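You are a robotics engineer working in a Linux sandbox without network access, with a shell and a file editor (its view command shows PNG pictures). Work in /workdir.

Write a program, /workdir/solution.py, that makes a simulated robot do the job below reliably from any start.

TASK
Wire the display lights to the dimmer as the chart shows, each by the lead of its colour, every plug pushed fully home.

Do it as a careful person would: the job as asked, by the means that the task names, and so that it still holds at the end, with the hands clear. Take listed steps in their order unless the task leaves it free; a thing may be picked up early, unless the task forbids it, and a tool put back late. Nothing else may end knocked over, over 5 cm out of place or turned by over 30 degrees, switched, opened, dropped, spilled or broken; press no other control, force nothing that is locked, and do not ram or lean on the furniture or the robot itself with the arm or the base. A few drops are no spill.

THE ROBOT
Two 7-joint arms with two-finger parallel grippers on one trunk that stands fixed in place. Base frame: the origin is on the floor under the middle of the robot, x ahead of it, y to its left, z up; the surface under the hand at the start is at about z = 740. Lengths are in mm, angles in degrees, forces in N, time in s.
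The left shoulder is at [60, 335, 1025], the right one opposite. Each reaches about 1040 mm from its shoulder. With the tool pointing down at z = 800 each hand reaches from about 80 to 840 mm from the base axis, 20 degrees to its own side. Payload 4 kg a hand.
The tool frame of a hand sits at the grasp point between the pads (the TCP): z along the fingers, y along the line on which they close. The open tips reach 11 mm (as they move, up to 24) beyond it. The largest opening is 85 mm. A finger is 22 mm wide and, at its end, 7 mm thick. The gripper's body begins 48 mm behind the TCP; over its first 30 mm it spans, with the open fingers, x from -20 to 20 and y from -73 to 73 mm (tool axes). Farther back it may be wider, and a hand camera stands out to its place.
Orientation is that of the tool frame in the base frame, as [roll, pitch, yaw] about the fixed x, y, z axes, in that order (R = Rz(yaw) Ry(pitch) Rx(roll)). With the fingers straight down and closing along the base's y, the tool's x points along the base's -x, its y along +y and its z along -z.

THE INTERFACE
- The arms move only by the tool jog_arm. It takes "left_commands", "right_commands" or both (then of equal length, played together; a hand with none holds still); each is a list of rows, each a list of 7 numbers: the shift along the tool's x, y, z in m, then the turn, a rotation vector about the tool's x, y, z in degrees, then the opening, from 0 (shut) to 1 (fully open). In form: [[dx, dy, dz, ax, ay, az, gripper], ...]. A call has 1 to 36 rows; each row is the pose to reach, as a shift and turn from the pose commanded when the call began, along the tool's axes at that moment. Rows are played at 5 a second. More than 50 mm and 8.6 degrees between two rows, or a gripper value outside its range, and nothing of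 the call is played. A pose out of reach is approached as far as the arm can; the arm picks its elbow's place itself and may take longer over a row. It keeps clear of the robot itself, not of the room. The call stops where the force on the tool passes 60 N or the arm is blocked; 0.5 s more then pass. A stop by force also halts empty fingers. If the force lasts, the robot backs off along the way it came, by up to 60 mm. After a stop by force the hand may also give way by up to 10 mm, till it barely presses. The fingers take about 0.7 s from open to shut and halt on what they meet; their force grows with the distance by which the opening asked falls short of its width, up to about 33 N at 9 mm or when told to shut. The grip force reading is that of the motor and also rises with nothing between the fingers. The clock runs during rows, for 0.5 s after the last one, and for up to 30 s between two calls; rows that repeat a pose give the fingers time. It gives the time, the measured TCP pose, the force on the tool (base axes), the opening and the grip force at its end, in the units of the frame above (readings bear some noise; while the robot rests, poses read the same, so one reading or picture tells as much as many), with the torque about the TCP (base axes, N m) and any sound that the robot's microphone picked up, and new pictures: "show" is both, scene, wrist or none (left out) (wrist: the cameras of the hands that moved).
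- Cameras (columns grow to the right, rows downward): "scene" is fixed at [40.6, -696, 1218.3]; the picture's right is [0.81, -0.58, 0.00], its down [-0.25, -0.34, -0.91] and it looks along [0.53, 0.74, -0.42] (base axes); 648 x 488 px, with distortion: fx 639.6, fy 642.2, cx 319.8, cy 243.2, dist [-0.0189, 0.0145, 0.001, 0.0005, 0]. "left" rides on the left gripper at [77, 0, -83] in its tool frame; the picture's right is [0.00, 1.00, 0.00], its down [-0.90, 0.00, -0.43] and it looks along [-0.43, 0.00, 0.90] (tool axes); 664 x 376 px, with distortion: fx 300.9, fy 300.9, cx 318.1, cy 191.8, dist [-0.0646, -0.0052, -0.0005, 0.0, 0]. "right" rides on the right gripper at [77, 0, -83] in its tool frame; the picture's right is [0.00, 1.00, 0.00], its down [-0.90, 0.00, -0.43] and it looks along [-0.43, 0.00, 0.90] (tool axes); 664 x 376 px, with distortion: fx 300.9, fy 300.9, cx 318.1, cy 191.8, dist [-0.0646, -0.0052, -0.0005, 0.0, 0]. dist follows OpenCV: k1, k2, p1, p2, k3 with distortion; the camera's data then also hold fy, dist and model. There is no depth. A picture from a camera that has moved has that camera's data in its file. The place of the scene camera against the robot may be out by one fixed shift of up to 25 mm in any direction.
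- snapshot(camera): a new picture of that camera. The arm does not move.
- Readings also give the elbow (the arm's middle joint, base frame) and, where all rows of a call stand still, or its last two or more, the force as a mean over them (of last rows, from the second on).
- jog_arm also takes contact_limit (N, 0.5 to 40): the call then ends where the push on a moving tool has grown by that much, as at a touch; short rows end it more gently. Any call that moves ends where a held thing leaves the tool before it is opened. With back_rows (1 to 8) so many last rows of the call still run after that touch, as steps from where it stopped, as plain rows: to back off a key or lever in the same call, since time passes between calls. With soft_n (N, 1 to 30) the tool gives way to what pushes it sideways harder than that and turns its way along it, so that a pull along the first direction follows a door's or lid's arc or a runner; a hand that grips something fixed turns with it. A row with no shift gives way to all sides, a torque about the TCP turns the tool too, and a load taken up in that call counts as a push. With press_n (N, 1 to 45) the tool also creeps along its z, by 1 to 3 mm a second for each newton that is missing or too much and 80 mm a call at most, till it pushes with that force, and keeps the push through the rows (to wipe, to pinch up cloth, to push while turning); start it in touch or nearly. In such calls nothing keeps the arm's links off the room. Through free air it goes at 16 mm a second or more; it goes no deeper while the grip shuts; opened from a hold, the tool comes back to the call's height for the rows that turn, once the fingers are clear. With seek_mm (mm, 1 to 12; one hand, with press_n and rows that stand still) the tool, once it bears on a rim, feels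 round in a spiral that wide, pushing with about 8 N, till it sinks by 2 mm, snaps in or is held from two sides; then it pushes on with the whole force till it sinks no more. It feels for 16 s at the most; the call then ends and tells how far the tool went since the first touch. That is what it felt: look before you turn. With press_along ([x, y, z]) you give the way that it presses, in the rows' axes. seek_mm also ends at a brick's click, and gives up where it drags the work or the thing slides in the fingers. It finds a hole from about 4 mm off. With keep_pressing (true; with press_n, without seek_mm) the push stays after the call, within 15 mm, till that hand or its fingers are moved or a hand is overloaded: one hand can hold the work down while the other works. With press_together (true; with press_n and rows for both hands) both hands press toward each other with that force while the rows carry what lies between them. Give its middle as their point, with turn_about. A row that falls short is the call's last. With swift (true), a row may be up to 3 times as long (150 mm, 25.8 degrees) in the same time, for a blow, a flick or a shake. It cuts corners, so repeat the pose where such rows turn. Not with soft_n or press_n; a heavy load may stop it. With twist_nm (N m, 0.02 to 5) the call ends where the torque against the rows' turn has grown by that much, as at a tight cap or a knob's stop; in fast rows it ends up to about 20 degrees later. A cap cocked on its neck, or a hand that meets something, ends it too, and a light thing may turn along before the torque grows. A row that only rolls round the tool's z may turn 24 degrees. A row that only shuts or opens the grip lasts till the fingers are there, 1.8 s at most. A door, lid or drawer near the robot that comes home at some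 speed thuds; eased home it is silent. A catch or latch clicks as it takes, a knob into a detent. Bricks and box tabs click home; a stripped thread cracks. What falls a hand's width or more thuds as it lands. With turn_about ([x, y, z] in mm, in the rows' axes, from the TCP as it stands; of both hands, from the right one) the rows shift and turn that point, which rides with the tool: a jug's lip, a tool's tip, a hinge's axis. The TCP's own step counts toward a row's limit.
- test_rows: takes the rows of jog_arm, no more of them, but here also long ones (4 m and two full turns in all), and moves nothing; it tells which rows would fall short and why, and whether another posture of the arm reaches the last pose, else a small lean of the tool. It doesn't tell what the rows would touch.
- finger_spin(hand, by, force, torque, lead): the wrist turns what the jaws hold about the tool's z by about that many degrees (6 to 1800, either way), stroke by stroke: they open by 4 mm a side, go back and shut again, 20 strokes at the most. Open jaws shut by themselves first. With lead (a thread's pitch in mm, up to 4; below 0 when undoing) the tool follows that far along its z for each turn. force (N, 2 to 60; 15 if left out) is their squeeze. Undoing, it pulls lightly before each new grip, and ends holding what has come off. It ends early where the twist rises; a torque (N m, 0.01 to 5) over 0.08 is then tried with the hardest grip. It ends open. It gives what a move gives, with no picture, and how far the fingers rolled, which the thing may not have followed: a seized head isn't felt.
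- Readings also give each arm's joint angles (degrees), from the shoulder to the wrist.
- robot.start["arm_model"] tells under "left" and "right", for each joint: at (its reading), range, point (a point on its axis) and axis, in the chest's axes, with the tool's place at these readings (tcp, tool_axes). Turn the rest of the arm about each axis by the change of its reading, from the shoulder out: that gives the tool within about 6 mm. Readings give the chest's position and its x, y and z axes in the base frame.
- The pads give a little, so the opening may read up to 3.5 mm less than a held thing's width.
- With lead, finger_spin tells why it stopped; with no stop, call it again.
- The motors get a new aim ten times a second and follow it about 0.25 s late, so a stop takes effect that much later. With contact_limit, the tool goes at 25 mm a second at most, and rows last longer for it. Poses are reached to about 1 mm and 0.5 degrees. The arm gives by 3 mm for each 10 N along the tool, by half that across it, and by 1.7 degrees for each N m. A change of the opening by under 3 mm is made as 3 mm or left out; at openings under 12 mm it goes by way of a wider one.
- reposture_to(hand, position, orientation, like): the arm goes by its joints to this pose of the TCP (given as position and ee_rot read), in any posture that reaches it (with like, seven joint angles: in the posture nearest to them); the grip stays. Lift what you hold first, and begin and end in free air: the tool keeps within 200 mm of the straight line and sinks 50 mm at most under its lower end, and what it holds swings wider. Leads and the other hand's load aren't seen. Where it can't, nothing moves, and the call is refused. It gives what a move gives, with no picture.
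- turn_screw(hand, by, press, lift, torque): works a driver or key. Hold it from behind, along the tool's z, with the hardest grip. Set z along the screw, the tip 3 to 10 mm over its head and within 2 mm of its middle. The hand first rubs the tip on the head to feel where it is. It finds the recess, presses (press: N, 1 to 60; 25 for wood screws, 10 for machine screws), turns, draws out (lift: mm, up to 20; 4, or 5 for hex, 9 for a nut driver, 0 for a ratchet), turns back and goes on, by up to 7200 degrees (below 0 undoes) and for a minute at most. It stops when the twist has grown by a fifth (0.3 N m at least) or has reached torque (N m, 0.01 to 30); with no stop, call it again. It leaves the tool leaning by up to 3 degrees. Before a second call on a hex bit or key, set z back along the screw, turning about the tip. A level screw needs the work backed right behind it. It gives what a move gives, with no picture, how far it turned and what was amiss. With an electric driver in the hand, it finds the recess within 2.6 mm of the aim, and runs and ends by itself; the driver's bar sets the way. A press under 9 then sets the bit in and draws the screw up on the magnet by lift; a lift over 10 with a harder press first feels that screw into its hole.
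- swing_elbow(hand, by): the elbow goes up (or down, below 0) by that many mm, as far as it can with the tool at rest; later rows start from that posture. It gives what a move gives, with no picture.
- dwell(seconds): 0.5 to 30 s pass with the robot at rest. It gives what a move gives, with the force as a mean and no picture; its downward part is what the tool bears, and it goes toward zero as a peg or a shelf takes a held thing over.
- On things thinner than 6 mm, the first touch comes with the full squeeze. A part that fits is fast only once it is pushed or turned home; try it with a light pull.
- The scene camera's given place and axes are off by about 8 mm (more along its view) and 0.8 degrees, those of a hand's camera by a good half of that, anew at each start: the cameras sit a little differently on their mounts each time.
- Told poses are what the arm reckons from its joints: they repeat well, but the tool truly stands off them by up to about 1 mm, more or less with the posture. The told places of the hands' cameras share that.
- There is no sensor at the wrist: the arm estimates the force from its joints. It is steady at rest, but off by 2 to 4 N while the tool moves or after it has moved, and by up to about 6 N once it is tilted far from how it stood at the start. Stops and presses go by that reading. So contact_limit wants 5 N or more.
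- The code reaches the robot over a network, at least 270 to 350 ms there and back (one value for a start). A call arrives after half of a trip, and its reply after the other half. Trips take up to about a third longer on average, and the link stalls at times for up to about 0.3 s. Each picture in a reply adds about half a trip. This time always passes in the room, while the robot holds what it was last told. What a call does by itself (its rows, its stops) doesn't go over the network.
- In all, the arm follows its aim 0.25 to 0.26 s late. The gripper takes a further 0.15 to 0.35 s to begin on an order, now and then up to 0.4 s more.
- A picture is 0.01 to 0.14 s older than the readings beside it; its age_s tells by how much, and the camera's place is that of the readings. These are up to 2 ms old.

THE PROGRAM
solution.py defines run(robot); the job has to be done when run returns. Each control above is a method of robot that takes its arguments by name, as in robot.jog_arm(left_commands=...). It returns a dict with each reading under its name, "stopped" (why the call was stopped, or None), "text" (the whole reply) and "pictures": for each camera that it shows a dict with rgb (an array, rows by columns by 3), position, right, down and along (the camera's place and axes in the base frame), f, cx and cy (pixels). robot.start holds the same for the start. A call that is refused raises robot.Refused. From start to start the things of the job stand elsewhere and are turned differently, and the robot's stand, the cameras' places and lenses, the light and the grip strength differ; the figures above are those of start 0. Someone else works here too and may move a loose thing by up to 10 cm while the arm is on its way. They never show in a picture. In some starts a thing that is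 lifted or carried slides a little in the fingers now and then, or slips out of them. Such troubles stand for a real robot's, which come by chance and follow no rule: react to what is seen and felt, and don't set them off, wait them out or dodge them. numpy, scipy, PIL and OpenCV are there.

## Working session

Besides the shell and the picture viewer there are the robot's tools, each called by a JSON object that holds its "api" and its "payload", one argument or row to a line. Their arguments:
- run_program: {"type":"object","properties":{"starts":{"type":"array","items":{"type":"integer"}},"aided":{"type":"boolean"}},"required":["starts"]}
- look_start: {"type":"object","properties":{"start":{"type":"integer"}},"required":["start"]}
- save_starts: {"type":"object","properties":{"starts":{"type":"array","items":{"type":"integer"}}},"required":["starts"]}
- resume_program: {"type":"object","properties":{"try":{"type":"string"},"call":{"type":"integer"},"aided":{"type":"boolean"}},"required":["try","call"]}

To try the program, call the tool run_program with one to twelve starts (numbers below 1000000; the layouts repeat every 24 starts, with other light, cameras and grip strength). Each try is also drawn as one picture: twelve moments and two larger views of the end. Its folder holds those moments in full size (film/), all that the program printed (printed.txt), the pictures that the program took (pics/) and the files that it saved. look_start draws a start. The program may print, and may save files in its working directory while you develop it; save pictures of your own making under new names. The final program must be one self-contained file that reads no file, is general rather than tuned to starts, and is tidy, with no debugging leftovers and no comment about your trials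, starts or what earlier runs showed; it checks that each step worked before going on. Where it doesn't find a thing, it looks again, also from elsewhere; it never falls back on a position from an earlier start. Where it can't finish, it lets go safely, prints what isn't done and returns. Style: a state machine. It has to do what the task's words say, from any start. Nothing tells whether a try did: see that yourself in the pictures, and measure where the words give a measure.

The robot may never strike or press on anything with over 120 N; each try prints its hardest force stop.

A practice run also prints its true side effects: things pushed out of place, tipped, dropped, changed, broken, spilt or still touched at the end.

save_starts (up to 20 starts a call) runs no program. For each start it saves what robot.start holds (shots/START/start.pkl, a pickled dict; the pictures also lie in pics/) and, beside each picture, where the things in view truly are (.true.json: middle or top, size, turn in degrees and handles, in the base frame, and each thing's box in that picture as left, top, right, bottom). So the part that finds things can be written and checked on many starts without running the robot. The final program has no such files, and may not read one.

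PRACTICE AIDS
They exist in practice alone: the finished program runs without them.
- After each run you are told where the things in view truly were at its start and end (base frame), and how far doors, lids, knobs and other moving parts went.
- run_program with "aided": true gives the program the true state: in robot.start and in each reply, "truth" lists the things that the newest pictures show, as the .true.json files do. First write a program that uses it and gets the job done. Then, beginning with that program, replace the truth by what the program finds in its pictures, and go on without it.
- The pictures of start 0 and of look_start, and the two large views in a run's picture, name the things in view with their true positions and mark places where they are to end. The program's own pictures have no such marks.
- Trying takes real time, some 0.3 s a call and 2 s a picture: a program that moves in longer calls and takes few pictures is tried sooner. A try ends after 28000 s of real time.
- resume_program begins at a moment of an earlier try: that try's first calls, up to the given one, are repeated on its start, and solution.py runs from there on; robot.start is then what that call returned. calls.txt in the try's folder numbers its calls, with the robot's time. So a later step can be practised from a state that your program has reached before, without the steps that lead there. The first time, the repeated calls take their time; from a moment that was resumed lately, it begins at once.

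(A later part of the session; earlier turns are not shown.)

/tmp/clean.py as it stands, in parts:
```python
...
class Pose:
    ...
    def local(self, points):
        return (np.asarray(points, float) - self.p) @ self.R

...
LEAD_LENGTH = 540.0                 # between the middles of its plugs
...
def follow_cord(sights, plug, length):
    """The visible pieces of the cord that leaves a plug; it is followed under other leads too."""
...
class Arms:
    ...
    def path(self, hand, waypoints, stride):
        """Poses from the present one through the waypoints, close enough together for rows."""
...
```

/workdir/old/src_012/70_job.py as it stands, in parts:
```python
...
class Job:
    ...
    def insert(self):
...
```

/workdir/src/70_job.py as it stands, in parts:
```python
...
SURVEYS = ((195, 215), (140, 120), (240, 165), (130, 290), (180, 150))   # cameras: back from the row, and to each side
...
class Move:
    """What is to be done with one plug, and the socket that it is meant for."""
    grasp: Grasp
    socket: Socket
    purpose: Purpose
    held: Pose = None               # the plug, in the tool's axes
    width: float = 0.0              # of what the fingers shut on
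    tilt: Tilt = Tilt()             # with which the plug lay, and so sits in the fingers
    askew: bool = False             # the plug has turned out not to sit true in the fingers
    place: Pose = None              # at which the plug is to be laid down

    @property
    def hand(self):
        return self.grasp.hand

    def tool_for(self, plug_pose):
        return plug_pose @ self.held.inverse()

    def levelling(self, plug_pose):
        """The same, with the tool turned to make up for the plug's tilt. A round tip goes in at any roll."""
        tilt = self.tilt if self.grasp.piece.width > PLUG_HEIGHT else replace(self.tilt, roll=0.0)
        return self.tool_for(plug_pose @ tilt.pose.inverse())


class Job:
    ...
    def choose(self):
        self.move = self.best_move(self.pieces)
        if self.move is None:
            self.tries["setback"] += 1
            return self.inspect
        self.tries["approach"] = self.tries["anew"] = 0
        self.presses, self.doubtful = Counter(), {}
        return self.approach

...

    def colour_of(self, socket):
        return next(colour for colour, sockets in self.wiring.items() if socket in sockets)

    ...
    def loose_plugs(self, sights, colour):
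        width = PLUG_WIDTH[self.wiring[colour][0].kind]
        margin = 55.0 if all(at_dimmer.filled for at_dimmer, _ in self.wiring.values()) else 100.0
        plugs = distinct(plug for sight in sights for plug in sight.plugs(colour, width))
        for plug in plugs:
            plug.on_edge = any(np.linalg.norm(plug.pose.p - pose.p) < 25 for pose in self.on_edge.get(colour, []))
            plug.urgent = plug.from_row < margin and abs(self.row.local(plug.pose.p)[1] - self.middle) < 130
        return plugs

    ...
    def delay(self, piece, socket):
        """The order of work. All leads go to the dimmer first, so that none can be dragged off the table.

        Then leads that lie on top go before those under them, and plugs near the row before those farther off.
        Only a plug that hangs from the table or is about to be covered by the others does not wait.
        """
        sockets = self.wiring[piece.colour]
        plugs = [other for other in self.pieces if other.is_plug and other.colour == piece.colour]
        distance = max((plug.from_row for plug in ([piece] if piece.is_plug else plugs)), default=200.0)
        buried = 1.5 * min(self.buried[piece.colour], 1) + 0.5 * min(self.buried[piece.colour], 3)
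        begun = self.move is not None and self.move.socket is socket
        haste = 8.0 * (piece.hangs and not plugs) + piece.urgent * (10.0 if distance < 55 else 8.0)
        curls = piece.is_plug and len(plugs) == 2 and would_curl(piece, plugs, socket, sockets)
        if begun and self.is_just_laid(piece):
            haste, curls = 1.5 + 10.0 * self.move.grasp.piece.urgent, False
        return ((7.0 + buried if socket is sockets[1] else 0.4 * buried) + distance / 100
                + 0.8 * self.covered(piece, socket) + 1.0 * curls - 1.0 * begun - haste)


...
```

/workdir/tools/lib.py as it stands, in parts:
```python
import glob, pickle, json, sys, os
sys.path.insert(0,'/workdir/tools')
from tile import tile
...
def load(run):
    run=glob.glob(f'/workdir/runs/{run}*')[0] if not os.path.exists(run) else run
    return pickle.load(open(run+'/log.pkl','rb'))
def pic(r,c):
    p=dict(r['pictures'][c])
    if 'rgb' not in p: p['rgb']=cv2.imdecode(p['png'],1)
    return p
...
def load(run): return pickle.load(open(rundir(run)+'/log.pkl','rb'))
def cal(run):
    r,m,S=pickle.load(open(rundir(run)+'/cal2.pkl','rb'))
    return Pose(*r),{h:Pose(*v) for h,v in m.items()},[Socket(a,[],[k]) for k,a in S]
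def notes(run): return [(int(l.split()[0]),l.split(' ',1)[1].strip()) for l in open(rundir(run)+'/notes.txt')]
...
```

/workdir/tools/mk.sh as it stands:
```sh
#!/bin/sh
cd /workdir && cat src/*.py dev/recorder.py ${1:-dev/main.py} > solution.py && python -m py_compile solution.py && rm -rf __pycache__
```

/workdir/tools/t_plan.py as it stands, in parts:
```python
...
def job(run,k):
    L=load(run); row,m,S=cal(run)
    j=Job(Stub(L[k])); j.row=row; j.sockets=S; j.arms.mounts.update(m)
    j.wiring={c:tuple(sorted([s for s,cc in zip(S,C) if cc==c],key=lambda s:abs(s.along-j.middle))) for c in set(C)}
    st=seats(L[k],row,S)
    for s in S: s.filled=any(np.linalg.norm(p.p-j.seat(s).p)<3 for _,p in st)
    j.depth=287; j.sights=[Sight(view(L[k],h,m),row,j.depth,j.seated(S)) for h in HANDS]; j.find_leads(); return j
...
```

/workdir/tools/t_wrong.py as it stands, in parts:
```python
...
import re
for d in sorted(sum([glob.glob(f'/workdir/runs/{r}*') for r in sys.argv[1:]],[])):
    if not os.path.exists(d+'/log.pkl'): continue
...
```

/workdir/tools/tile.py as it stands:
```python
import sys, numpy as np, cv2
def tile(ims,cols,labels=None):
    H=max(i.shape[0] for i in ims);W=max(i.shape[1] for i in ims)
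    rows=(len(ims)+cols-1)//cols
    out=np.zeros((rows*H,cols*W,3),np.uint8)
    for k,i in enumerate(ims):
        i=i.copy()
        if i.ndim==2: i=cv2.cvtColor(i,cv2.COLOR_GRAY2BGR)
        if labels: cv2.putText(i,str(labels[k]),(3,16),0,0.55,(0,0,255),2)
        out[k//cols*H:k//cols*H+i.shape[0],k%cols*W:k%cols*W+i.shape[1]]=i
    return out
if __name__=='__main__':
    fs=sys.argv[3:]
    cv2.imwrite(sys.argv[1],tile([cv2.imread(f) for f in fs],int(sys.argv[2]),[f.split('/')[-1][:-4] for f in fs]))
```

View /workdir/view/a.png

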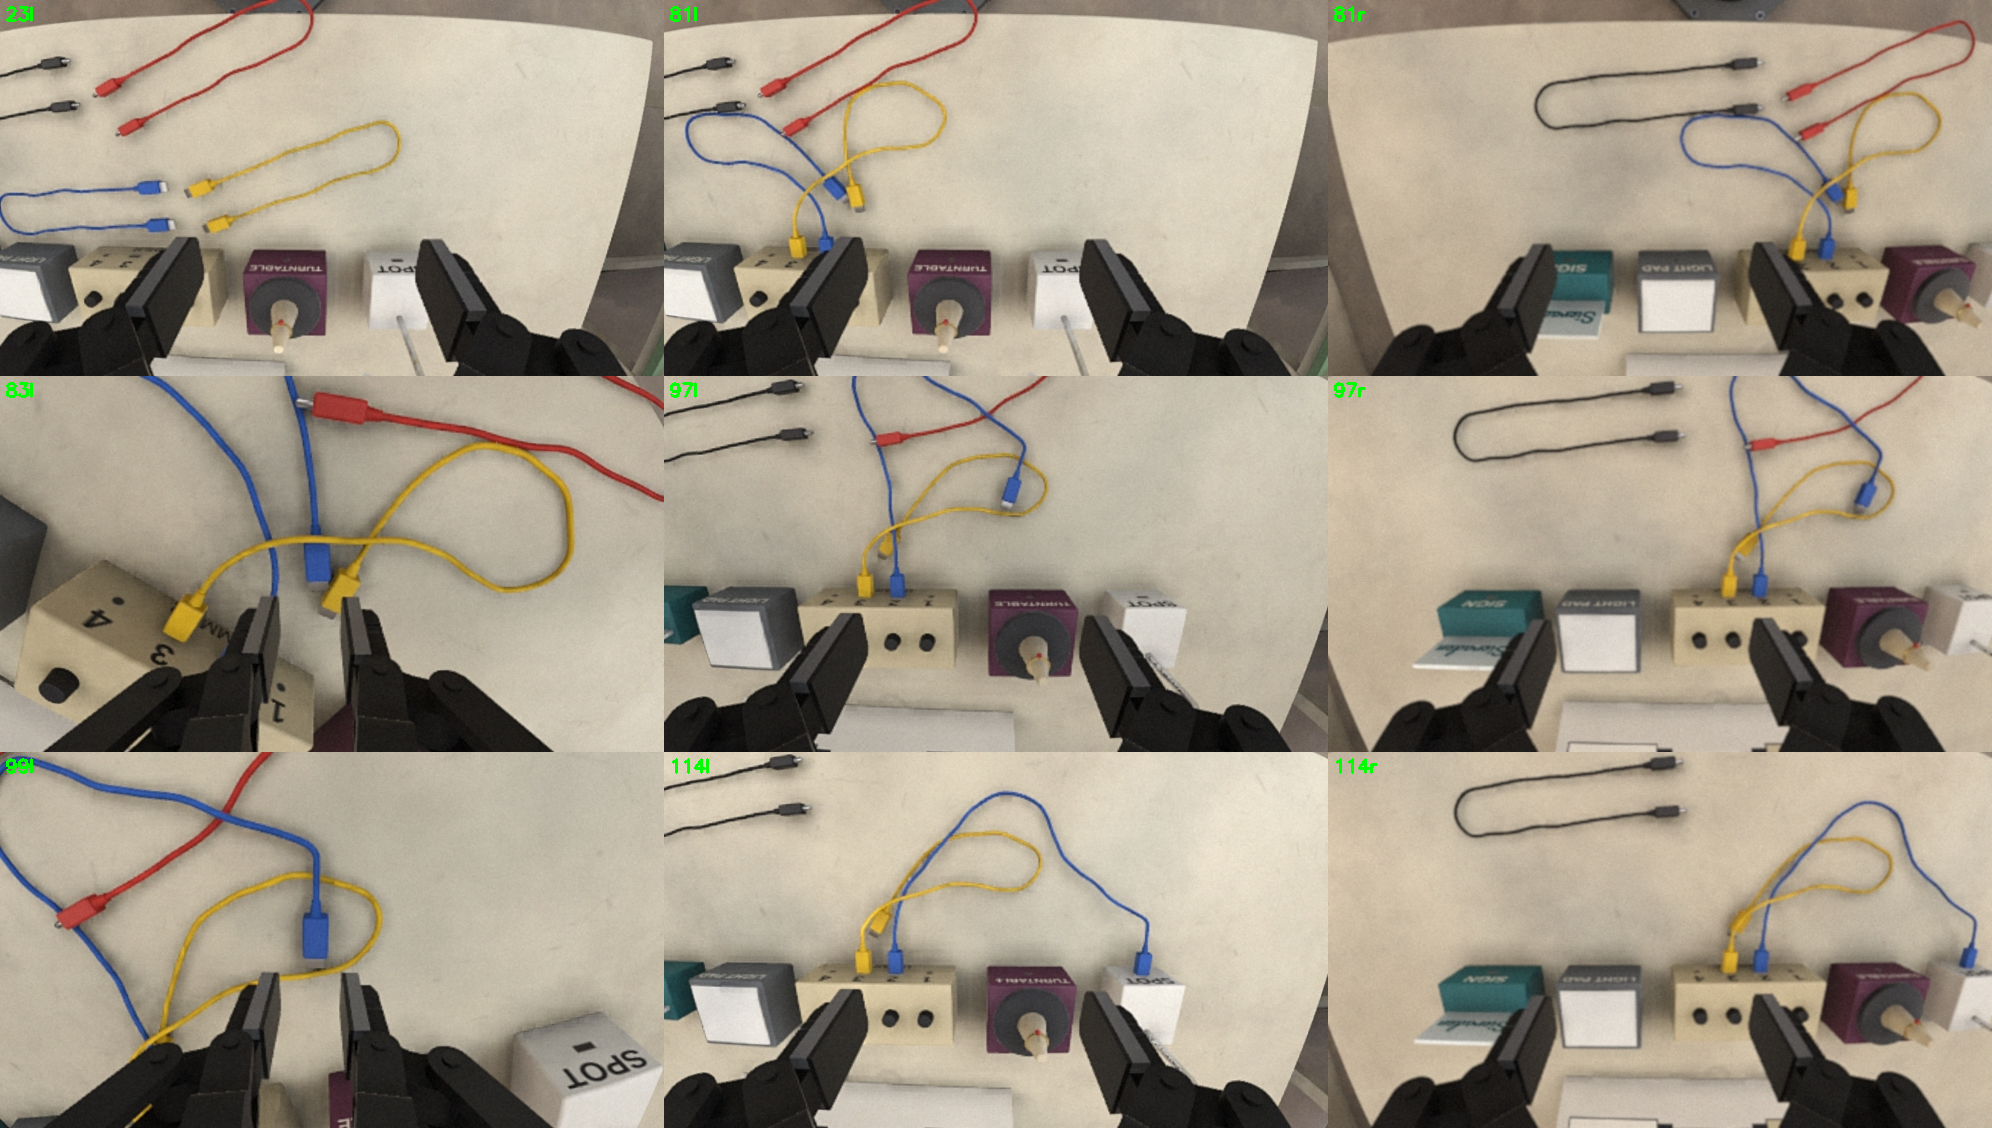

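```bash
cd /workdir; cat > tools/t_swept.py <<'E'
# per round: how far the leads without a seated plug (other than the moved one) were displaced
import sys; sys.path.insert(0,'/workdir/tools')
from lib import *
import re
rows=[]
for d in sorted(sum([glob.glob(f'/workdir/runs/{r}*') for r in sys.argv[1:]],[])):
    if not os.path.exists(d+'/log.pkl'): continue
    run=os.path.basename(d); L=load(run); N=notes(run); row,m,S=cal(run)
    sv=[k for k,t in N if t.startswith('plugs')]
    def things(k):
        T=L[k].get('truth'); T=T['things'] if isinstance(T,dict) else T or []
        o={}
        for t in T:
            w=t['name'].split()
            if w[-1] in('plug','lead'): o.setdefault(w[0],{}).setdefault(w[-1],[]).append(row.local(np.array(t['centre'],float)))
        return o
    home=lambda o,c:sum(p[2]>22 and p[0]>-20 for p in o.get(c,{}).get('plug',[]))
    for a,b in zip(sv,sv[1:]):
        mv=[t.split() for k,t in N if a<=k<b and t.startswith('move')]
        gr=[t.split() for k,t in N if a<=k<b and t.startswith('grip ')]
        if not mv or not gr: continue
        c=mv[-1][2]; A,B=things(a),things(b); kind=('second' if home(A,c) else 'first')+' '+gr[-1][gr[-1].index('for')+1][0]+('c' if float(gr[-1][2]) else '')
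        for o in A:
            if o==c or home(A,o) or o not in B: continue
            pa=A[o].get('plug',[]); pb=B[o].get('plug',[])
            if not pa or not pb: rows.append((run,a,kind,o,-1,0,0)); continue
            shift=max(min(np.linalg.norm(p-q) for p in pa) for q in pb)
            far=lambda X:min(p[0] for p in X[o].get('plug',[])+X[o].get('lead',[]))
            rows.append((run,a,kind,o,shift,far(A),far(B)))
import collections
by=collections.defaultdict(list)
for r in rows: by[r[2]].append(r)
for k,v in sorted(by.items()):
    s=np.array([r[4] for r in v]); print(k,'moves',len({r[:2] for r in v}),'pairs',len(v),'>20:',(s>20).sum(),'>50:',(s>50).sum(),'outward>20:',sum(r[6]<r[5]-20 for r in v))
for r in rows:
    if r[6]<r[5]-20 or r[4]<0 or r[4]>80: print(r[:4],np.round(r[4:]))
E
timeout 570 python tools/t_swept.py 018 019 021 029 031 032
```

```text
first H moves 1 pairs 1 >20: 0 >50: 0 outward>20: 0
first I moves 225 pairs 461 >20: 18 >50: 1 outward>20: 1
first L moves 46 pairs 118 >20: 0 >50: 0 outward>20: 0
first Lc moves 6 pairs 7 >20: 0 >50: 0 outward>20: 0
second C moves 4 pairs 5 >20: 0 >50: 0 outward>20: 0
second H moves 3 pairs 5 >20: 0 >50: 0 outward>20: 0
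second I moves 24 pairs 42 >20: 6 >50: 4 outward>20: 4
second L moves 13 pairs 24 >20: 0 >50: 0 outward>20: 0
second Lc moves 4 pairs 7 >20: 2 >50: 2 outward>20: 1
second P moves 2 pairs 2 >20: 0 >50: 0 outward>20: 0
('019_start34', 49, 'second I', 'red') [  43. -206. -243.]
('021_start67', 95, 'first I', 'yellow') [  43. -203. -226.]
('021_start68', 98, 'second I', 'black') [ 191. -218. -259.]
('029_start67', 68, 'second I', 'red') [ 158. -244. -276.]
('032_start172', 81, 'second Lc', 'red') [  77. -249. -288.]
('032_start172', 97, 'second I', 'red') [ 835. -288. -524.]
```

```bash
cd /workdir; cat > /tmp/v.py <<'E'
import sys; sys.path.insert(0,'/workdir/tools')
from lib import *
ims=[]
for run,k in [('019_start34',49),('021_start68',98),('029_start67',68)]:
    L=load(run); sv=[kk for kk,t in notes(run) if t.startswith('plugs')]; k2=sv[sv.index(k)+1]
    print([t[:60] for kk,t in notes(run) if k<=kk<k2 and t.startswith(('move','buried'))])
    for kk in (k,k2):
        for h in ('right','left'):
            im=pic(L[kk],h)['rgb'][...,::-1][:290,60:600].copy(); cv2.putText(im,f'{run} {kk}{h[0]}',(5,280),0,0.6,(0,255,0),2); ims.append(im)
cv2.imwrite('/workdir/view/a.png',tile(ims,4))
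E
python /tmp/v.py
```

```text
["buried {'yellow': 1, 'red': 2} 2", 'move left blue [524. -73.] 34 arc 0.0 shift -4.0 lean 0.0 ro']
["buried {'black': 2} 2", 'move left blue [ 511. -128.] 23 arc 0.0 shift -9.0 lean 0.0 ']
["buried {'yellow': 1} 2", 'move left blue [588. -68.] 56 arc 0.0 shift -4.0 lean 0.0 ro', 'move left blue [589. -71.] 78 arc 0.0 shift 23.0 lean 0.0 ro', 'move left blue [587. -71.] 76 arc 0.0 shift -4.0 lean 0.0 ro', 'move left blue [587. -68.] 57 arc 0.0 shift -4.0 lean 0.0 ro']
```

View /workdir/view/a.png

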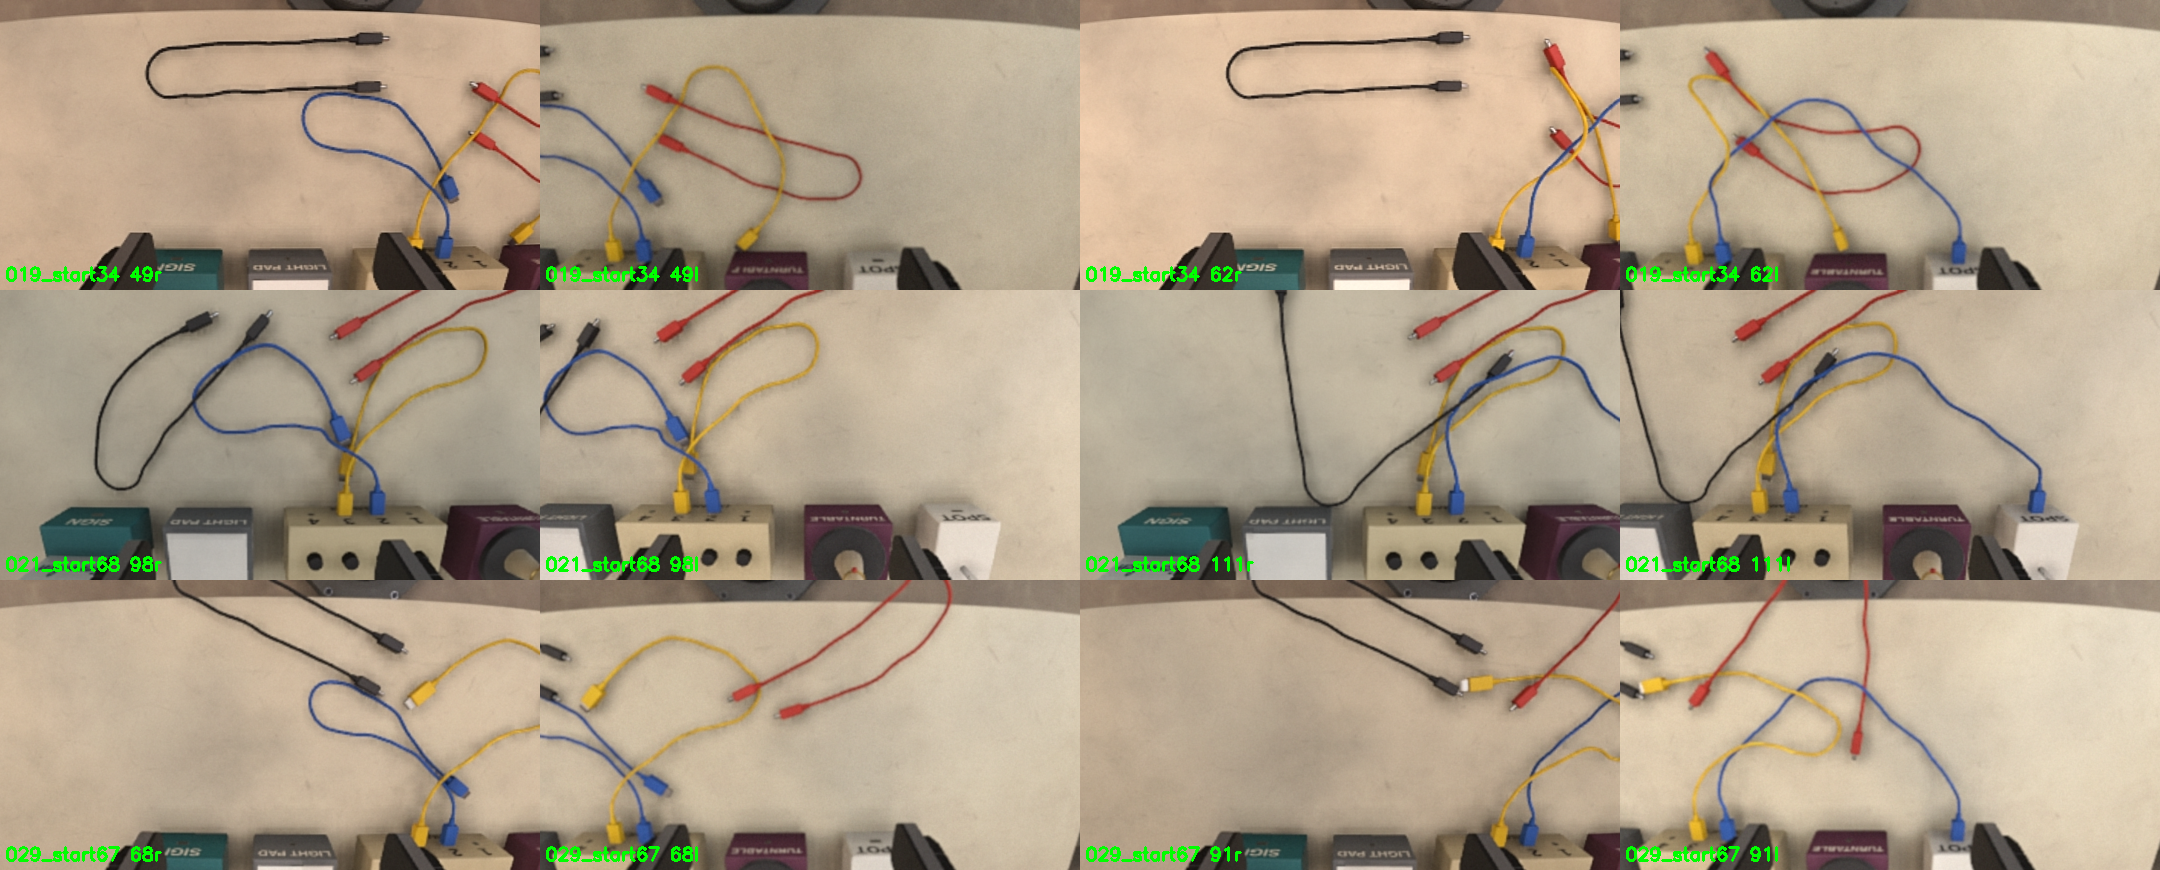

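```bash
cd /workdir; cat > tools/t_brink.py <<'E'
import sys; sys.path.insert(0,'/workdir/tools')
from t_plan import *
seen={}
for d in sorted(glob.glob('/workdir/runs/0[123]*'),reverse=True):
    run=os.path.basename(d); n=int(run.split('start')[1].split('_')[0])
    if n%24 in seen or not os.path.exists(d+'/log.pkl') or run[:3] not in('018','019','021','029','031','032'): continue
    k=[k for k,t in notes(run) if t.startswith('plugs')][0]; j=job(run,k); out={}
    for c in ('red','black','blue','yellow'):
        own=[[p,*follow_cord(j.sights,p,LEAD_LENGTH/2)] for p in j.loose_plugs(j.sights,c)[:2]]
        out[c]=round(287-max(p.from_row for s in own for p in s))
    urg=[p.colour[0] for p in j.pieces if p.is_plug and p.urgent]
    seen[n%24]=(run,out,urg)
for k in sorted(seen): print(k,*seen[k])
E
cd tools; timeout 570 python t_brink.py
```

```text
0 032_start168 {'red': 20, 'black': 35, 'blue': 171, 'yellow': 157} ['y', 'b']
1 032_start169 {'red': 18, 'black': 51, 'blue': 144, 'yellow': 91} ['y', 'y']
2 032_start170 {'red': 3, 'black': 77, 'blue': 145, 'yellow': 207} ['b']
3 032_start171 {'red': 130, 'black': 3, 'blue': 138, 'yellow': 192} ['y', 'y']
4 032_start172 {'red': 4, 'black': 46, 'blue': 201, 'yellow': 119} ['y', 'y', 'b', 'b']
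5 032_start173 {'red': 24, 'black': 180, 'blue': 139, 'yellow': 122} ['b']
6 032_start174 {'red': 138, 'black': 77, 'blue': 172, 'yellow': 192} ['y', 'y']
7 032_start175 {'red': 4, 'black': 148, 'blue': 67, 'yellow': 176} ['y', 'b']
8 032_start176 {'red': 40, 'black': 122, 'blue': 166, 'yellow': 189} ['y', 'y', 'b']
9 032_start177 {'red': 4, 'black': 36, 'blue': 151, 'yellow': 143} ['b']
10 032_start178 {'red': 94, 'black': 29, 'blue': 144, 'yellow': 70} ['y']
11 019_start35 {'red': 42, 'black': 4, 'blue': 97, 'yellow': 211} ['y', 'y', 'b']
12 019_start36 {'red': 98, 'black': 3, 'blue': 40, 'yellow': 165} []
13 029_start37 {'red': 33, 'black': 9, 'blue': 202, 'yellow': 54} ['y']
14 019_start38 {'red': 46, 'black': 35, 'blue': 102, 'yellow': 133} ['y']
15 032_start183 {'red': 170, 'black': 135, 'blue': 91, 'yellow': 197} ['y', 'y']
16 018_start16 {'red': 50, 'black': 5, 'blue': 108, 'yellow': 114} ['y']
17 019_start41 {'red': 46, 'black': 6, 'blue': 140, 'yellow': 197} ['b']
18 031_start162 {'red': 66, 'black': 151, 'blue': 196, 'yellow': 37} ['b']
19 031_start163 {'red': 5, 'black': 3, 'blue': 199, 'yellow': 34} ['b', 'b']
20 031_start164 {'red': 5, 'black': 72, 'blue': 154, 'yellow': 152} ['y', 'b', 'b']
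21 031_start165 {'red': 44, 'black': 4, 'blue': 127, 'yellow': 211} ['y', 'y', 'b']
22 031_start166 {'red': 90, 'black': 18, 'blue': 121, 'yellow': 210} ['y', 'y', 'b', 'b']
23 031_start167 {'red': 57, 'black': 138, 'blue': 127, 'yellow': 171} ['y', 'b', 'b']
```

```bash
cd /workdir; python - <<'E'
p='src/70_job.py'; s=open(p).read()
def rep(a,b):
    global s
    assert s.count(a)==1,a
    s=s.replace(a,b)
rep('''        margin = 55.0 if all(at_dimmer.filled for at_dimmer, _ in self.wiring.values()) else 100.0
''','''        margin = 55.0 if self.dimmer_is_full else 100.0
''')
rep('''    def colour_of(self, socket):''','''    @property
    def dimmer_is_full(self):
        return all(at_dimmer.filled for at_dimmer, _ in self.wiring.values())

    def colour_of(self, socket):''')
rep('''        """The order of work. All leads go to the dimmer first, so that none can be dragged off the table.

        Then leads that lie on top go before those under them, and plugs near the row before those farther off.
        Only a plug that hangs from the table or is about to be covered by the others does not wait.
        """''','''        """The order of work. All leads go to the dimmer first, so that none can be swept off the table.

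        Both there and at the lights, a plug that hangs from the table or is about to be covered goes first,
        leads that lie on top go before those under them, and plugs near the row before those farther off.
        """''')
rep('''        return ((7.0 + buried if socket is sockets[1] else 0.4 * buried) + distance / 100
''','''        if socket is sockets[1] and not self.dimmer_is_full:
            haste = -2.0
        return ((7.0 + buried if socket is sockets[1] else 0.4 * buried) + distance / 100
''')
rep('''        if self.move is None:
            self.tries["setback"] += 1
            return self.inspect
        self.tries["approach"] = self.tries["anew"] = 0
''','''        if self.move is None:
            self.tries.update(("setback", "in vain"))
            return self.inspect if self.tries["in vain"] <= len(SURVEYS) else self.finish
        self.tries["approach"] = self.tries["anew"] = self.tries["in vain"] = 0
''')
open(p,'w').write(s)
E
tools/mk.sh; python tools/t_plan.py 032_start172:4,5 029_start67:3 2>&1 | cut -c1-200
```

```text
032_start172 81 1.5 0.6 {} left red [496. -62.] -63 arc 0.0 sh -4.0 0.0 lean 0.0 0.0 0.0 I  pin 0 0 INSERT 60 cost 0.00 ['grip', 'lift', 'carry']
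032_start172 97 1.1 0.4 {'yellow': 1, 'red': 1} right black [ 470. -147.] 91 arc 0.0 sh -4.0 0.0 lean 0.0 0.0 0.0 I  pin 0 0 INSERT -60 cost 0.00 ['grip', 'lift', 'carry']
029_start67 68 1.1 0.4 {'yellow': 1} left red [496. 110.] -79 arc 0.0 sh -4.0 0.0 lean 0.0 0.0 0.0 I  pin 0 0 INSERT 60 cost 0.29 ['grip', 'lift', 'carry']
```

{"api": "run_program", "payload": {
  "starts": [179,187,188,189,190,191,193,195,196,198,200,207],
  "aided": true
}}

```text
start 179: the program ran to its end; ended at 866 s after 256 calls; force stops 0; side effects: none; picture: runs/033_start179/film.png
truly, at the start (base frame, mm): red lead middle [463.0, 203.0, 743.0]; red plug middle [482.0, 59.0, 746.0], turned -162.0 degrees; red plug middle [532.0, 75.0, 746.0], turned -162.0 degrees; blue lead middle [509.0, -162.0, 743.0]; blue plug middle [511.0, -18.0, 746.0], turned -17.0 degrees; blue plug middle [562.0, -29.0, 746.0], turned -15.0 degrees; yellow lead middle [612.0, 173.0, 743.0]; yellow plug middle [582.0, 31.0, 746.0], turned 179.0 degrees; yellow plug middle [634.0, 30.0, 746.0], turned 179.0 degrees; black lead middle [398.0, -259.0, 742.0]; black plug middle [447.0, -119.0, 746.0], turned -30.0 degrees; black plug middle [518.0, -172.0, 747.0], turned -47.0 degrees
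truly, at the end (base frame, mm): red lead middle [520.0, -51.0, 749.0]; red plug middle [646.0, -180.0, 770.0], turned -91.0 degrees; red plug middle [645.0, 60.0, 770.0], turned -89.0 degrees; blue lead middle [541.0, 140.0, 750.0]; blue plug middle [645.0, 320.0, 769.0], turned -90.0 degrees; blue plug middle [646.0, 19.0, 770.0], turned -88.0 degrees; yellow lead middle [547.0, -147.0, 761.0]; yellow plug middle [646.0, -20.0, 770.0], turned -92.0 degrees; yellow plug middle [646.0, -320.0, 770.0], turned -90.0 degrees; black lead middle [518.0, 45.0, 750.0]; black plug middle [645.0, 180.0, 769.0], turned -90.0 degrees; black plug middle [646.0, -60.0, 770.0], turned -90.0 degrees
{'survey': 16, 'give_up_grasp': 2, 'lay_down': 3, 'inspect': 2, 'reseat': 1}

start 187: the program ran to its end; ended at 863 s after 253 calls; force stops 0; side effects: none; picture: runs/033_start187/film.png
truly, at the start (base frame, mm): red lead middle [409.0, 227.0, 743.0]; red plug middle [466.0, 96.0, 746.0], turned -144.0 degrees; red plug middle [494.0, 112.0, 746.0], turned -161.0 degrees; blue lead middle [622.0, -271.0, 743.0]; blue plug middle [571.0, -143.0, 746.0], turned 23.0 degrees; blue plug middle [619.0, -123.0, 746.0], turned 23.0 degrees; yellow lead middle [456.0, 69.0, 743.0]; yellow plug middle [474.0, -70.0, 746.0], turned -157.0 degrees; yellow plug middle [527.0, -61.0, 746.0], turned -163.0 degrees; black lead middle [382.0, -316.0, 741.0]; black plug middle [419.0, -176.0, 746.0], turned -25.0 degrees; black plug middle [466.0, -198.0, 746.0], turned -25.0 degrees
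truly, at the end (base frame, mm): red lead middle [517.0, -155.0, 753.0]; red plug middle [646.0, -280.0, 770.0], turned -90.0 degrees; red plug middle [646.0, -40.0, 770.0], turned -90.0 degrees; blue lead middle [530.0, 65.0, 749.0]; blue plug middle [646.0, 219.0, 770.0], turned -89.0 degrees; blue plug middle [646.0, -80.0, 769.0], turned -90.0 degrees; yellow lead middle [529.0, -266.0, 753.0]; yellow plug middle [645.0, -420.0, 770.0], turned -92.0 degrees; yellow plug middle [645.0, -121.0, 770.0], turned -88.0 degrees; black lead middle [546.0, -87.0, 762.0]; black plug middle [646.0, -160.0, 770.0], turned -90.0 degrees; black plug middle [646.0, 80.0, 770.0], turned -90.0 degrees
{'survey': 15, 'lay_down': 3, 'give_up_grasp': 1, 'comb': 1, 'inspect': 2, 'reseat': 1}

start 188: the program ran to its end; ended at 1570 s after 524 calls; force stops 0; side effects: none; picture: runs/033_start188/film.png
truly, at the start (base frame, mm): red lead middle [353.0, 14.0, 742.0]; red plug middle [400.0, -123.0, 746.0], turned -151.0 degrees; red plug middle [445.0, -98.0, 746.0], turned -151.0 degrees; blue lead middle [524.0, -351.0, 743.0]; blue plug middle [524.0, -205.0, 746.0], turned -2.0 degrees; blue plug middle [573.0, -217.0, 746.0], turned -9.0 degrees; yellow lead middle [507.0, 83.0, 743.0]; yellow plug middle [491.0, -61.0, 746.0], turned -176.0 degrees; yellow plug middle [542.0, -57.0, 746.0], turned -176.0 degrees; black lead middle [478.0, -407.0, 743.0]; black plug middle [393.0, -287.0, 746.0], turned 26.0 degrees; black plug middle [440.0, -271.0, 746.0], turned 23.0 degrees; wiring chart middle [866.0, -24.0, 873.0], turned -86.0 degrees
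truly, at the end (base frame, mm): red lead middle [467.0, -158.0, 756.0]; red plug middle [596.0, -280.0, 770.0], turned -90.0 degrees; red plug middle [596.0, -40.0, 770.0], turned -90.0 degrees; blue lead middle [547.0, 10.0, 774.0]; blue plug middle [596.0, 218.0, 770.0], turned -86.0 degrees; blue plug middle [596.0, -80.0, 770.0], turned -90.0 degrees; yellow lead middle [550.0, -204.0, 777.0]; yellow plug middle [595.0, -419.0, 770.0], turned -93.0 degrees; yellow plug middle [596.0, -120.0, 770.0], turned -90.0 degrees; black lead middle [516.0, -55.0, 768.0]; black plug middle [596.0, 80.0, 770.0], turned -89.0 degrees; black plug middle [596.0, -160.0, 770.0], turned -90.0 degrees
{'survey': 36, 'lay_down': 11, 'comb': 3, 'give_up_grasp': 6, 'haul': 1, 'inspect': 4, 'reseat': 6}

start 189: the program ran to its end; ended at 1283 s after 377 calls; force stops 0; side effects: dl blue lead a on the floor; dl blue lead b on the floor; picture: runs/033_start189/film.png
truly, at the start (base frame, mm): red lead middle [563.0, 134.0, 743.0]; red plug middle [465.0, 28.0, 746.0], turned 148.0 degrees; red plug middle [509.0, 0.0, 746.0], turned 148.0 degrees; blue lead middle [579.0, -211.0, 743.0]; blue plug middle [564.0, -64.0, 746.0], turned -17.0 degrees; blue plug middle [613.0, -79.0, 746.0], turned -17.0 degrees; yellow lead middle [723.0, 96.0, 779.0]; yellow plug middle [632.0, 13.0, 746.0], turned 147.0 degrees; yellow plug middle [676.0, -15.0, 746.0], turned 147.0 degrees; black lead middle [433.0, -372.0, 740.0]; black plug middle [499.0, -243.0, 746.0], turned -37.0 degrees; black plug middle [540.0, -274.0, 746.0], turned -37.0 degrees
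truly, at the end (base frame, mm): red lead middle [577.0, -128.0, 751.0]; red plug middle [696.0, -280.0, 770.0], turned -90.0 degrees; red plug middle [696.0, -40.0, 770.0], turned -90.0 degrees; blue lead middle [326.0, -252.0, 5.0]; blue plug middle [351.0, -167.0, 8.0], turned 20.0 degrees; yellow lead middle [585.0, -276.0, 752.0]; yellow plug middle [696.0, -120.0, 769.0], turned -90.0 degrees; yellow plug middle [696.0, -420.0, 770.0], turned -90.0 degrees; black lead middle [573.0, -61.0, 752.0]; black plug middle [696.0, 79.0, 770.0], turned -89.0 degrees; black plug middle [696.0, -160.0, 770.0], turned -90.0 degrees
Not done: the blue lead is not plugged into the dimmer.
Not done: the blue lead is not plugged into its light.
{'survey': 21, 'lay_down': 6, 'give_up_grasp': 2, 'comb': 1, 'inspect': 5, 'reseat': 1}

start 190: the program ran to its end; ended at 918 s after 263 calls; force stops 0; side effects: none; picture: runs/033_start190/film.png
truly, at the start (base frame, mm): red lead middle [453.0, 277.0, 743.0]; red plug middle [412.0, 138.0, 746.0], turned 174.0 degrees; red plug middle [464.0, 133.0, 746.0], turned 174.0 degrees; blue lead middle [500.0, -287.0, 743.0]; blue plug middle [526.0, -145.0, 746.0], turned -21.0 degrees; blue plug middle [574.0, -163.0, 746.0], turned -21.0 degrees; yellow lead middle [576.0, 184.0, 743.0]; yellow plug middle [536.0, 62.0, 746.0], turned 150.0 degrees; yellow plug middle [581.0, 36.0, 746.0], turned 150.0 degrees; black lead middle [375.0, -166.0, 743.0]; black plug middle [366.0, -21.0, 746.0], turned -7.0 degrees; black plug middle [418.0, -28.0, 746.0], turned -7.0 degrees
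truly, at the end (base frame, mm): red lead middle [477.0, -76.0, 751.0]; red plug middle [596.0, -230.0, 769.0], turned -90.0 degrees; red plug middle [596.0, 10.0, 770.0], turned -90.0 degrees; blue lead middle [528.0, 132.0, 755.0]; blue plug middle [596.0, 270.0, 770.0], turned -90.0 degrees; blue plug middle [596.0, -30.0, 769.0], turned -90.0 degrees; yellow lead middle [508.0, -175.0, 752.0]; yellow plug middle [596.0, -370.0, 769.0], turned -91.0 degrees; yellow plug middle [595.0, -69.0, 770.0], turned -94.0 degrees; black lead middle [474.0, -2.0, 751.0]; black plug middle [596.0, 130.0, 770.0], turned -89.0 degrees; black plug middle [596.0, -110.0, 769.0], turned -91.0 degrees
{'survey': 15, 'lay_down': 3, 'comb': 1, 'haul': 1, 'inspect': 2, 'reseat': 1}

start 191: the program ran to its end; ended at 623 s after 174 calls; force stops 0; side effects: none; picture: runs/033_start191/film.png
truly, at the start (base frame, mm): red lead middle [494.0, 230.0, 743.0]; red plug middle [429.0, 101.0, 746.0], turned 164.0 degrees; red plug middle [478.0, 86.0, 746.0], turned 164.0 degrees; blue lead middle [548.0, -206.0, 743.0]; blue plug middle [554.0, -62.0, 746.0], turned -8.0 degrees; blue plug middle [604.0, -74.0, 746.0], turned -13.0 degrees; yellow lead middle [604.0, 238.0, 743.0]; yellow plug middle [543.0, 112.0, 746.0], turned 159.0 degrees; yellow plug middle [592.0, 93.0, 746.0], turned 159.0 degrees; black lead middle [552.0, -124.0, 743.0]; black plug middle [554.0, 13.0, 746.0], turned -17.0 degrees; black plug middle [607.0, 18.0, 746.0], turned -11.0 degrees
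truly, at the end (base frame, mm): red lead middle [561.0, 58.0, 757.0]; red plug middle [646.0, -130.0, 770.0], turned -90.0 degrees; red plug middle [646.0, 110.0, 770.0], turned -91.0 degrees; blue lead middle [554.0, 197.0, 753.0]; blue plug middle [646.0, 370.0, 770.0], turned -89.0 degrees; blue plug middle [646.0, 70.0, 770.0], turned -90.0 degrees; yellow lead middle [525.0, -117.0, 749.0]; yellow plug middle [646.0, -270.0, 770.0], turned -90.0 degrees; yellow plug middle [646.0, 30.0, 770.0], turned -89.0 degrees; black lead middle [526.0, 86.0, 751.0]; black plug middle [646.0, 230.0, 770.0], turned -89.0 degrees; black plug middle [646.0, -10.0, 770.0], turned -91.0 degrees
{'survey': 9, 'comb': 2, 'inspect': 1}

start 193: the program ran to its end; ended at 773 s after 209 calls; force stops 0; side effects: none; picture: runs/033_start193/film.png
truly, at the start (base frame, mm): red lead middle [438.0, 207.0, 743.0]; red plug middle [456.0, 63.0, 746.0], turned -163.0 degrees; red plug middle [506.0, 79.0, 746.0], turned -163.0 degrees; blue lead middle [546.0, -288.0, 743.0]; blue plug middle [549.0, -142.0, 746.0], turned -14.0 degrees; blue plug middle [599.0, -155.0, 746.0], turned -14.0 degrees; yellow lead middle [528.0, 190.0, 743.0]; yellow plug middle [572.0, 52.0, 746.0], turned -152.0 degrees; yellow plug middle [618.0, 76.0, 746.0], turned -152.0 degrees; black lead middle [458.0, -371.0, 743.0]; black plug middle [455.0, -224.0, 746.0], turned -8.0 degrees; black plug middle [504.0, -237.0, 746.0], turned -17.0 degrees; wiring chart middle [882.0, 67.0, 873.0], turned -93.0 degrees
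truly, at the end (base frame, mm): red lead middle [522.0, -41.0, 751.0]; red plug middle [646.0, -180.0, 770.0], turned -91.0 degrees; red plug middle [646.0, 60.0, 769.0], turned -90.0 degrees; blue lead middle [565.0, 115.0, 752.0]; blue plug middle [646.0, 319.0, 770.0], turned -89.0 degrees; blue plug middle [646.0, 20.0, 770.0], turned -90.0 degrees; yellow lead middle [568.0, -128.0, 757.0]; yellow plug middle [646.0, -319.0, 770.0], turned -92.0 degrees; yellow plug middle [646.0, -21.0, 770.0], turned -89.0 degrees; black lead middle [527.0, 26.0, 751.0]; black plug middle [646.0, 180.0, 770.0], turned -90.0 degrees; black plug middle [646.0, -60.0, 770.0], turned -90.0 degrees
{'survey': 12, 'give_up_grasp': 2, 'lay_down': 1, 'inspect': 1}

start 195: the program ran to its end; ended at 839 s after 230 calls; force stops 0; side effects: none; picture: runs/033_start195/film.png
truly, at the start (base frame, mm): red lead middle [608.0, 409.0, 743.0]; red plug middle [552.0, 275.0, 746.0], turned 167.0 degrees; red plug middle [603.0, 264.0, 746.0], turned 167.0 degrees; blue lead middle [641.0, -24.0, 743.0]; blue plug middle [560.0, 89.0, 746.0], turned 34.0 degrees; blue plug middle [603.0, 119.0, 746.0], turned 34.0 degrees; yellow lead middle [663.0, 322.0, 743.0]; yellow plug middle [614.0, 187.0, 746.0], turned 169.0 degrees; yellow plug middle [665.0, 177.0, 746.0], turned 169.0 degrees; black lead middle [423.0, -77.0, 738.0]; black plug middle [490.0, 51.0, 746.0], turned -38.0 degrees; black plug middle [531.0, 19.0, 746.0], turned -38.0 degrees
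truly, at the end (base frame, mm): red lead middle [592.0, 43.0, 762.0]; red plug middle [696.0, 160.0, 770.0], turned -90.0 degrees; red plug middle [696.0, -80.0, 770.0], turned -91.0 degrees; blue lead middle [611.0, 236.0, 753.0]; blue plug middle [696.0, 119.0, 770.0], turned -89.0 degrees; blue plug middle [696.0, 420.0, 770.0], turned -90.0 degrees; yellow lead middle [594.0, -32.0, 754.0]; yellow plug middle [696.0, -220.0, 770.0], turned -91.0 degrees; yellow plug middle [696.0, 80.0, 770.0], turned -92.0 degrees; black lead middle [569.0, 146.0, 753.0]; black plug middle [696.0, 279.0, 770.0], turned -89.0 degrees; black plug middle [696.0, 40.0, 770.0], turned -90.0 degrees
{'survey': 12, 'lay_down': 3, 'comb': 2, 'inspect': 1}

start 196: the program ran to its end; ended at 661 s after 200 calls; force stops 0; side effects: none; picture: runs/033_start196/film.png
truly, at the start (base frame, mm): red lead middle [413.0, 56.0, 743.0]; red plug middle [449.0, -84.0, 746.0], turned -155.0 degrees; red plug middle [496.0, -62.0, 746.0], turned -155.0 degrees; blue lead middle [610.0, -187.0, 743.0]; blue plug middle [573.0, -48.0, 746.0], turned 5.0 degrees; blue plug middle [625.0, -44.0, 746.0], turned 5.0 degrees; yellow lead middle [546.0, 162.0, 743.0]; yellow plug middle [573.0, 20.0, 746.0], turned -159.0 degrees; yellow plug middle [622.0, 39.0, 746.0], turned -159.0 degrees; black lead middle [457.0, -292.0, 743.0]; black plug middle [418.0, -153.0, 746.0], turned 5.0 degrees; black plug middle [470.0, -148.0, 746.0], turned 5.0 degrees
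truly, at the end (base frame, mm): red lead middle [522.0, -87.0, 756.0]; red plug middle [646.0, -230.0, 770.0], turned -92.0 degrees; red plug middle [646.0, 10.0, 770.0], turned -90.0 degrees; blue lead middle [532.0, 103.0, 753.0]; blue plug middle [646.0, 269.0, 770.0], turned -90.0 degrees; blue plug middle [646.0, -31.0, 770.0], turned -90.0 degrees; yellow lead middle [548.0, -182.0, 756.0]; yellow plug middle [646.0, -370.0, 770.0], turned -90.0 degrees; yellow plug middle [646.0, -70.0, 770.0], turned -91.0 degrees; black lead middle [526.0, -19.0, 757.0]; black plug middle [646.0, -110.0, 770.0], turned -90.0 degrees; black plug middle [646.0, 130.0, 770.0], turned -90.0 degrees
{'survey': 11, 'lay_down': 2, 'comb': 1, 'inspect': 1}

start 198: the program ran to its end; ended at 710 s after 187 calls; force stops 0; side effects: none; picture: runs/033_start198/film.png
truly, at the start (base frame, mm): red lead middle [601.0, 351.0, 743.0]; red plug middle [604.0, 206.0, 746.0], turned -168.0 degrees; red plug middle [655.0, 216.0, 746.0], turned -168.0 degrees; blue lead middle [658.0, -236.0, 743.0]; blue plug middle [595.0, -111.0, 746.0], turned 20.0 degrees; blue plug middle [643.0, -88.0, 746.0], turned 15.0 degrees; yellow lead middle [661.0, 235.0, 743.0]; yellow plug middle [614.0, 102.0, 746.0], turned 166.0 degrees; yellow plug middle [664.0, 90.0, 746.0], turned 166.0 degrees; black lead middle [590.0, -275.0, 743.0]; black plug middle [497.0, -163.0, 746.0], turned 31.0 degrees; black plug middle [543.0, -138.0, 746.0], turned 29.0 degrees
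truly, at the end (base frame, mm): red lead middle [592.0, -1.0, 756.0]; red plug middle [696.0, -130.0, 770.0], turned -91.0 degrees; red plug middle [696.0, 110.0, 770.0], turned -90.0 degrees; blue lead middle [592.0, 188.0, 749.0]; blue plug middle [696.0, 370.0, 770.0], turned -90.0 degrees; blue plug middle [696.0, 69.0, 770.0], turned -88.0 degrees; yellow lead middle [587.0, -89.0, 752.0]; yellow plug middle [696.0, -270.0, 770.0], turned -91.0 degrees; yellow plug middle [696.0, 30.0, 770.0], turned -90.0 degrees; black lead middle [571.0, 89.0, 752.0]; black plug middle [696.0, 230.0, 770.0], turned -90.0 degrees; black plug middle [696.0, -10.0, 770.0], turned -90.0 degrees
{'survey': 10, 'lay_down': 1, 'inspect': 1}

start 200: the program ran to its end; ended at 882 s after 280 calls; force stops 0; side effects: none; picture: runs/033_start200/film.png
truly, at the start (base frame, mm): red lead middle [377.0, 200.0, 743.0]; red plug middle [311.0, 71.0, 746.0], turned 163.0 degrees; red plug middle [361.0, 56.0, 746.0], turned 163.0 degrees; blue lead middle [469.0, -63.0, 746.0]; blue plug middle [443.0, 82.0, 746.0], turned -13.0 degrees; blue plug middle [494.0, 71.0, 746.0], turned -13.0 degrees; yellow lead middle [504.0, 289.0, 743.0]; yellow plug middle [460.0, 151.0, 746.0], turned 173.0 degrees; yellow plug middle [512.0, 144.0, 746.0], turned 173.0 degrees; black lead middle [482.0, -133.0, 743.0]; black plug middle [393.0, -19.0, 746.0], turned 28.0 degrees; black plug middle [439.0, 5.0, 746.0], turned 28.0 degrees
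truly, at the end (base frame, mm): red lead middle [422.0, 11.0, 754.0]; red plug middle [546.0, -130.0, 770.0], turned -90.0 degrees; red plug middle [546.0, 110.0, 770.0], turned -90.0 degrees; blue lead middle [473.0, 186.0, 757.0]; blue plug middle [546.0, 70.0, 770.0], turned -90.0 degrees; blue plug middle [546.0, 370.0, 770.0], turned -90.0 degrees; yellow lead middle [440.0, -100.0, 753.0]; yellow plug middle [546.0, -270.0, 770.0], turned -91.0 degrees; yellow plug middle [546.0, 30.0, 770.0], turned -90.0 degrees; black lead middle [430.0, 70.0, 757.0]; black plug middle [546.0, 230.0, 770.0], turned -90.0 degrees; black plug middle [546.0, -10.0, 770.0], turned -92.0 degrees
{'survey': 18, 'lay_down': 3, 'give_up_grasp': 1, 'comb': 1, 'inspect': 3, 'reseat': 3}

start 207: the program ran to its end; ended at 758 s after 219 calls; force stops 0; side effects: none; picture: runs/033_start207/film.png
truly, at the start (base frame, mm): red lead middle [522.0, 351.0, 743.0]; red plug middle [499.0, 208.0, 746.0], turned -179.0 degrees; red plug middle [551.0, 210.0, 746.0], turned -179.0 degrees; blue lead middle [489.0, -66.0, 744.0]; blue plug middle [414.0, 55.0, 746.0], turned 22.0 degrees; blue plug middle [462.0, 74.0, 746.0], turned 22.0 degrees; yellow lead middle [587.0, 211.0, 773.0]; yellow plug middle [520.0, 97.0, 746.0], turned 161.0 degrees; yellow plug middle [569.0, 79.0, 746.0], turned 161.0 degrees; black lead middle [498.0, -193.0, 743.0]; black plug middle [456.0, -54.0, 746.0], turned 6.0 degrees; black plug middle [508.0, -49.0, 746.0], turned 6.0 degrees; wiring chart middle [862.0, 169.0, 873.0], turned -82.0 degrees
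truly, at the end (base frame, mm): red lead middle [496.0, 12.0, 757.0]; red plug middle [596.0, 110.0, 770.0], turned -89.0 degrees; red plug middle [596.0, -130.0, 770.0], turned -91.0 degrees; blue lead middle [510.0, 169.0, 753.0]; blue plug middle [596.0, 370.0, 770.0], turned -90.0 degrees; blue plug middle [596.0, 70.0, 770.0], turned -89.0 degrees; yellow lead middle [494.0, -91.0, 751.0]; yellow plug middle [596.0, -270.0, 770.0], turned -91.0 degrees; yellow plug middle [596.0, 30.0, 769.0], turned -90.0 degrees; black lead middle [469.0, 108.0, 751.0]; black plug middle [596.0, 230.0, 770.0], turned -90.0 degrees; black plug middle [596.0, -10.0, 770.0], turned -91.0 degrees
{'survey': 13, 'lay_down': 2, 'give_up_grasp': 2, 'inspect': 1}
```

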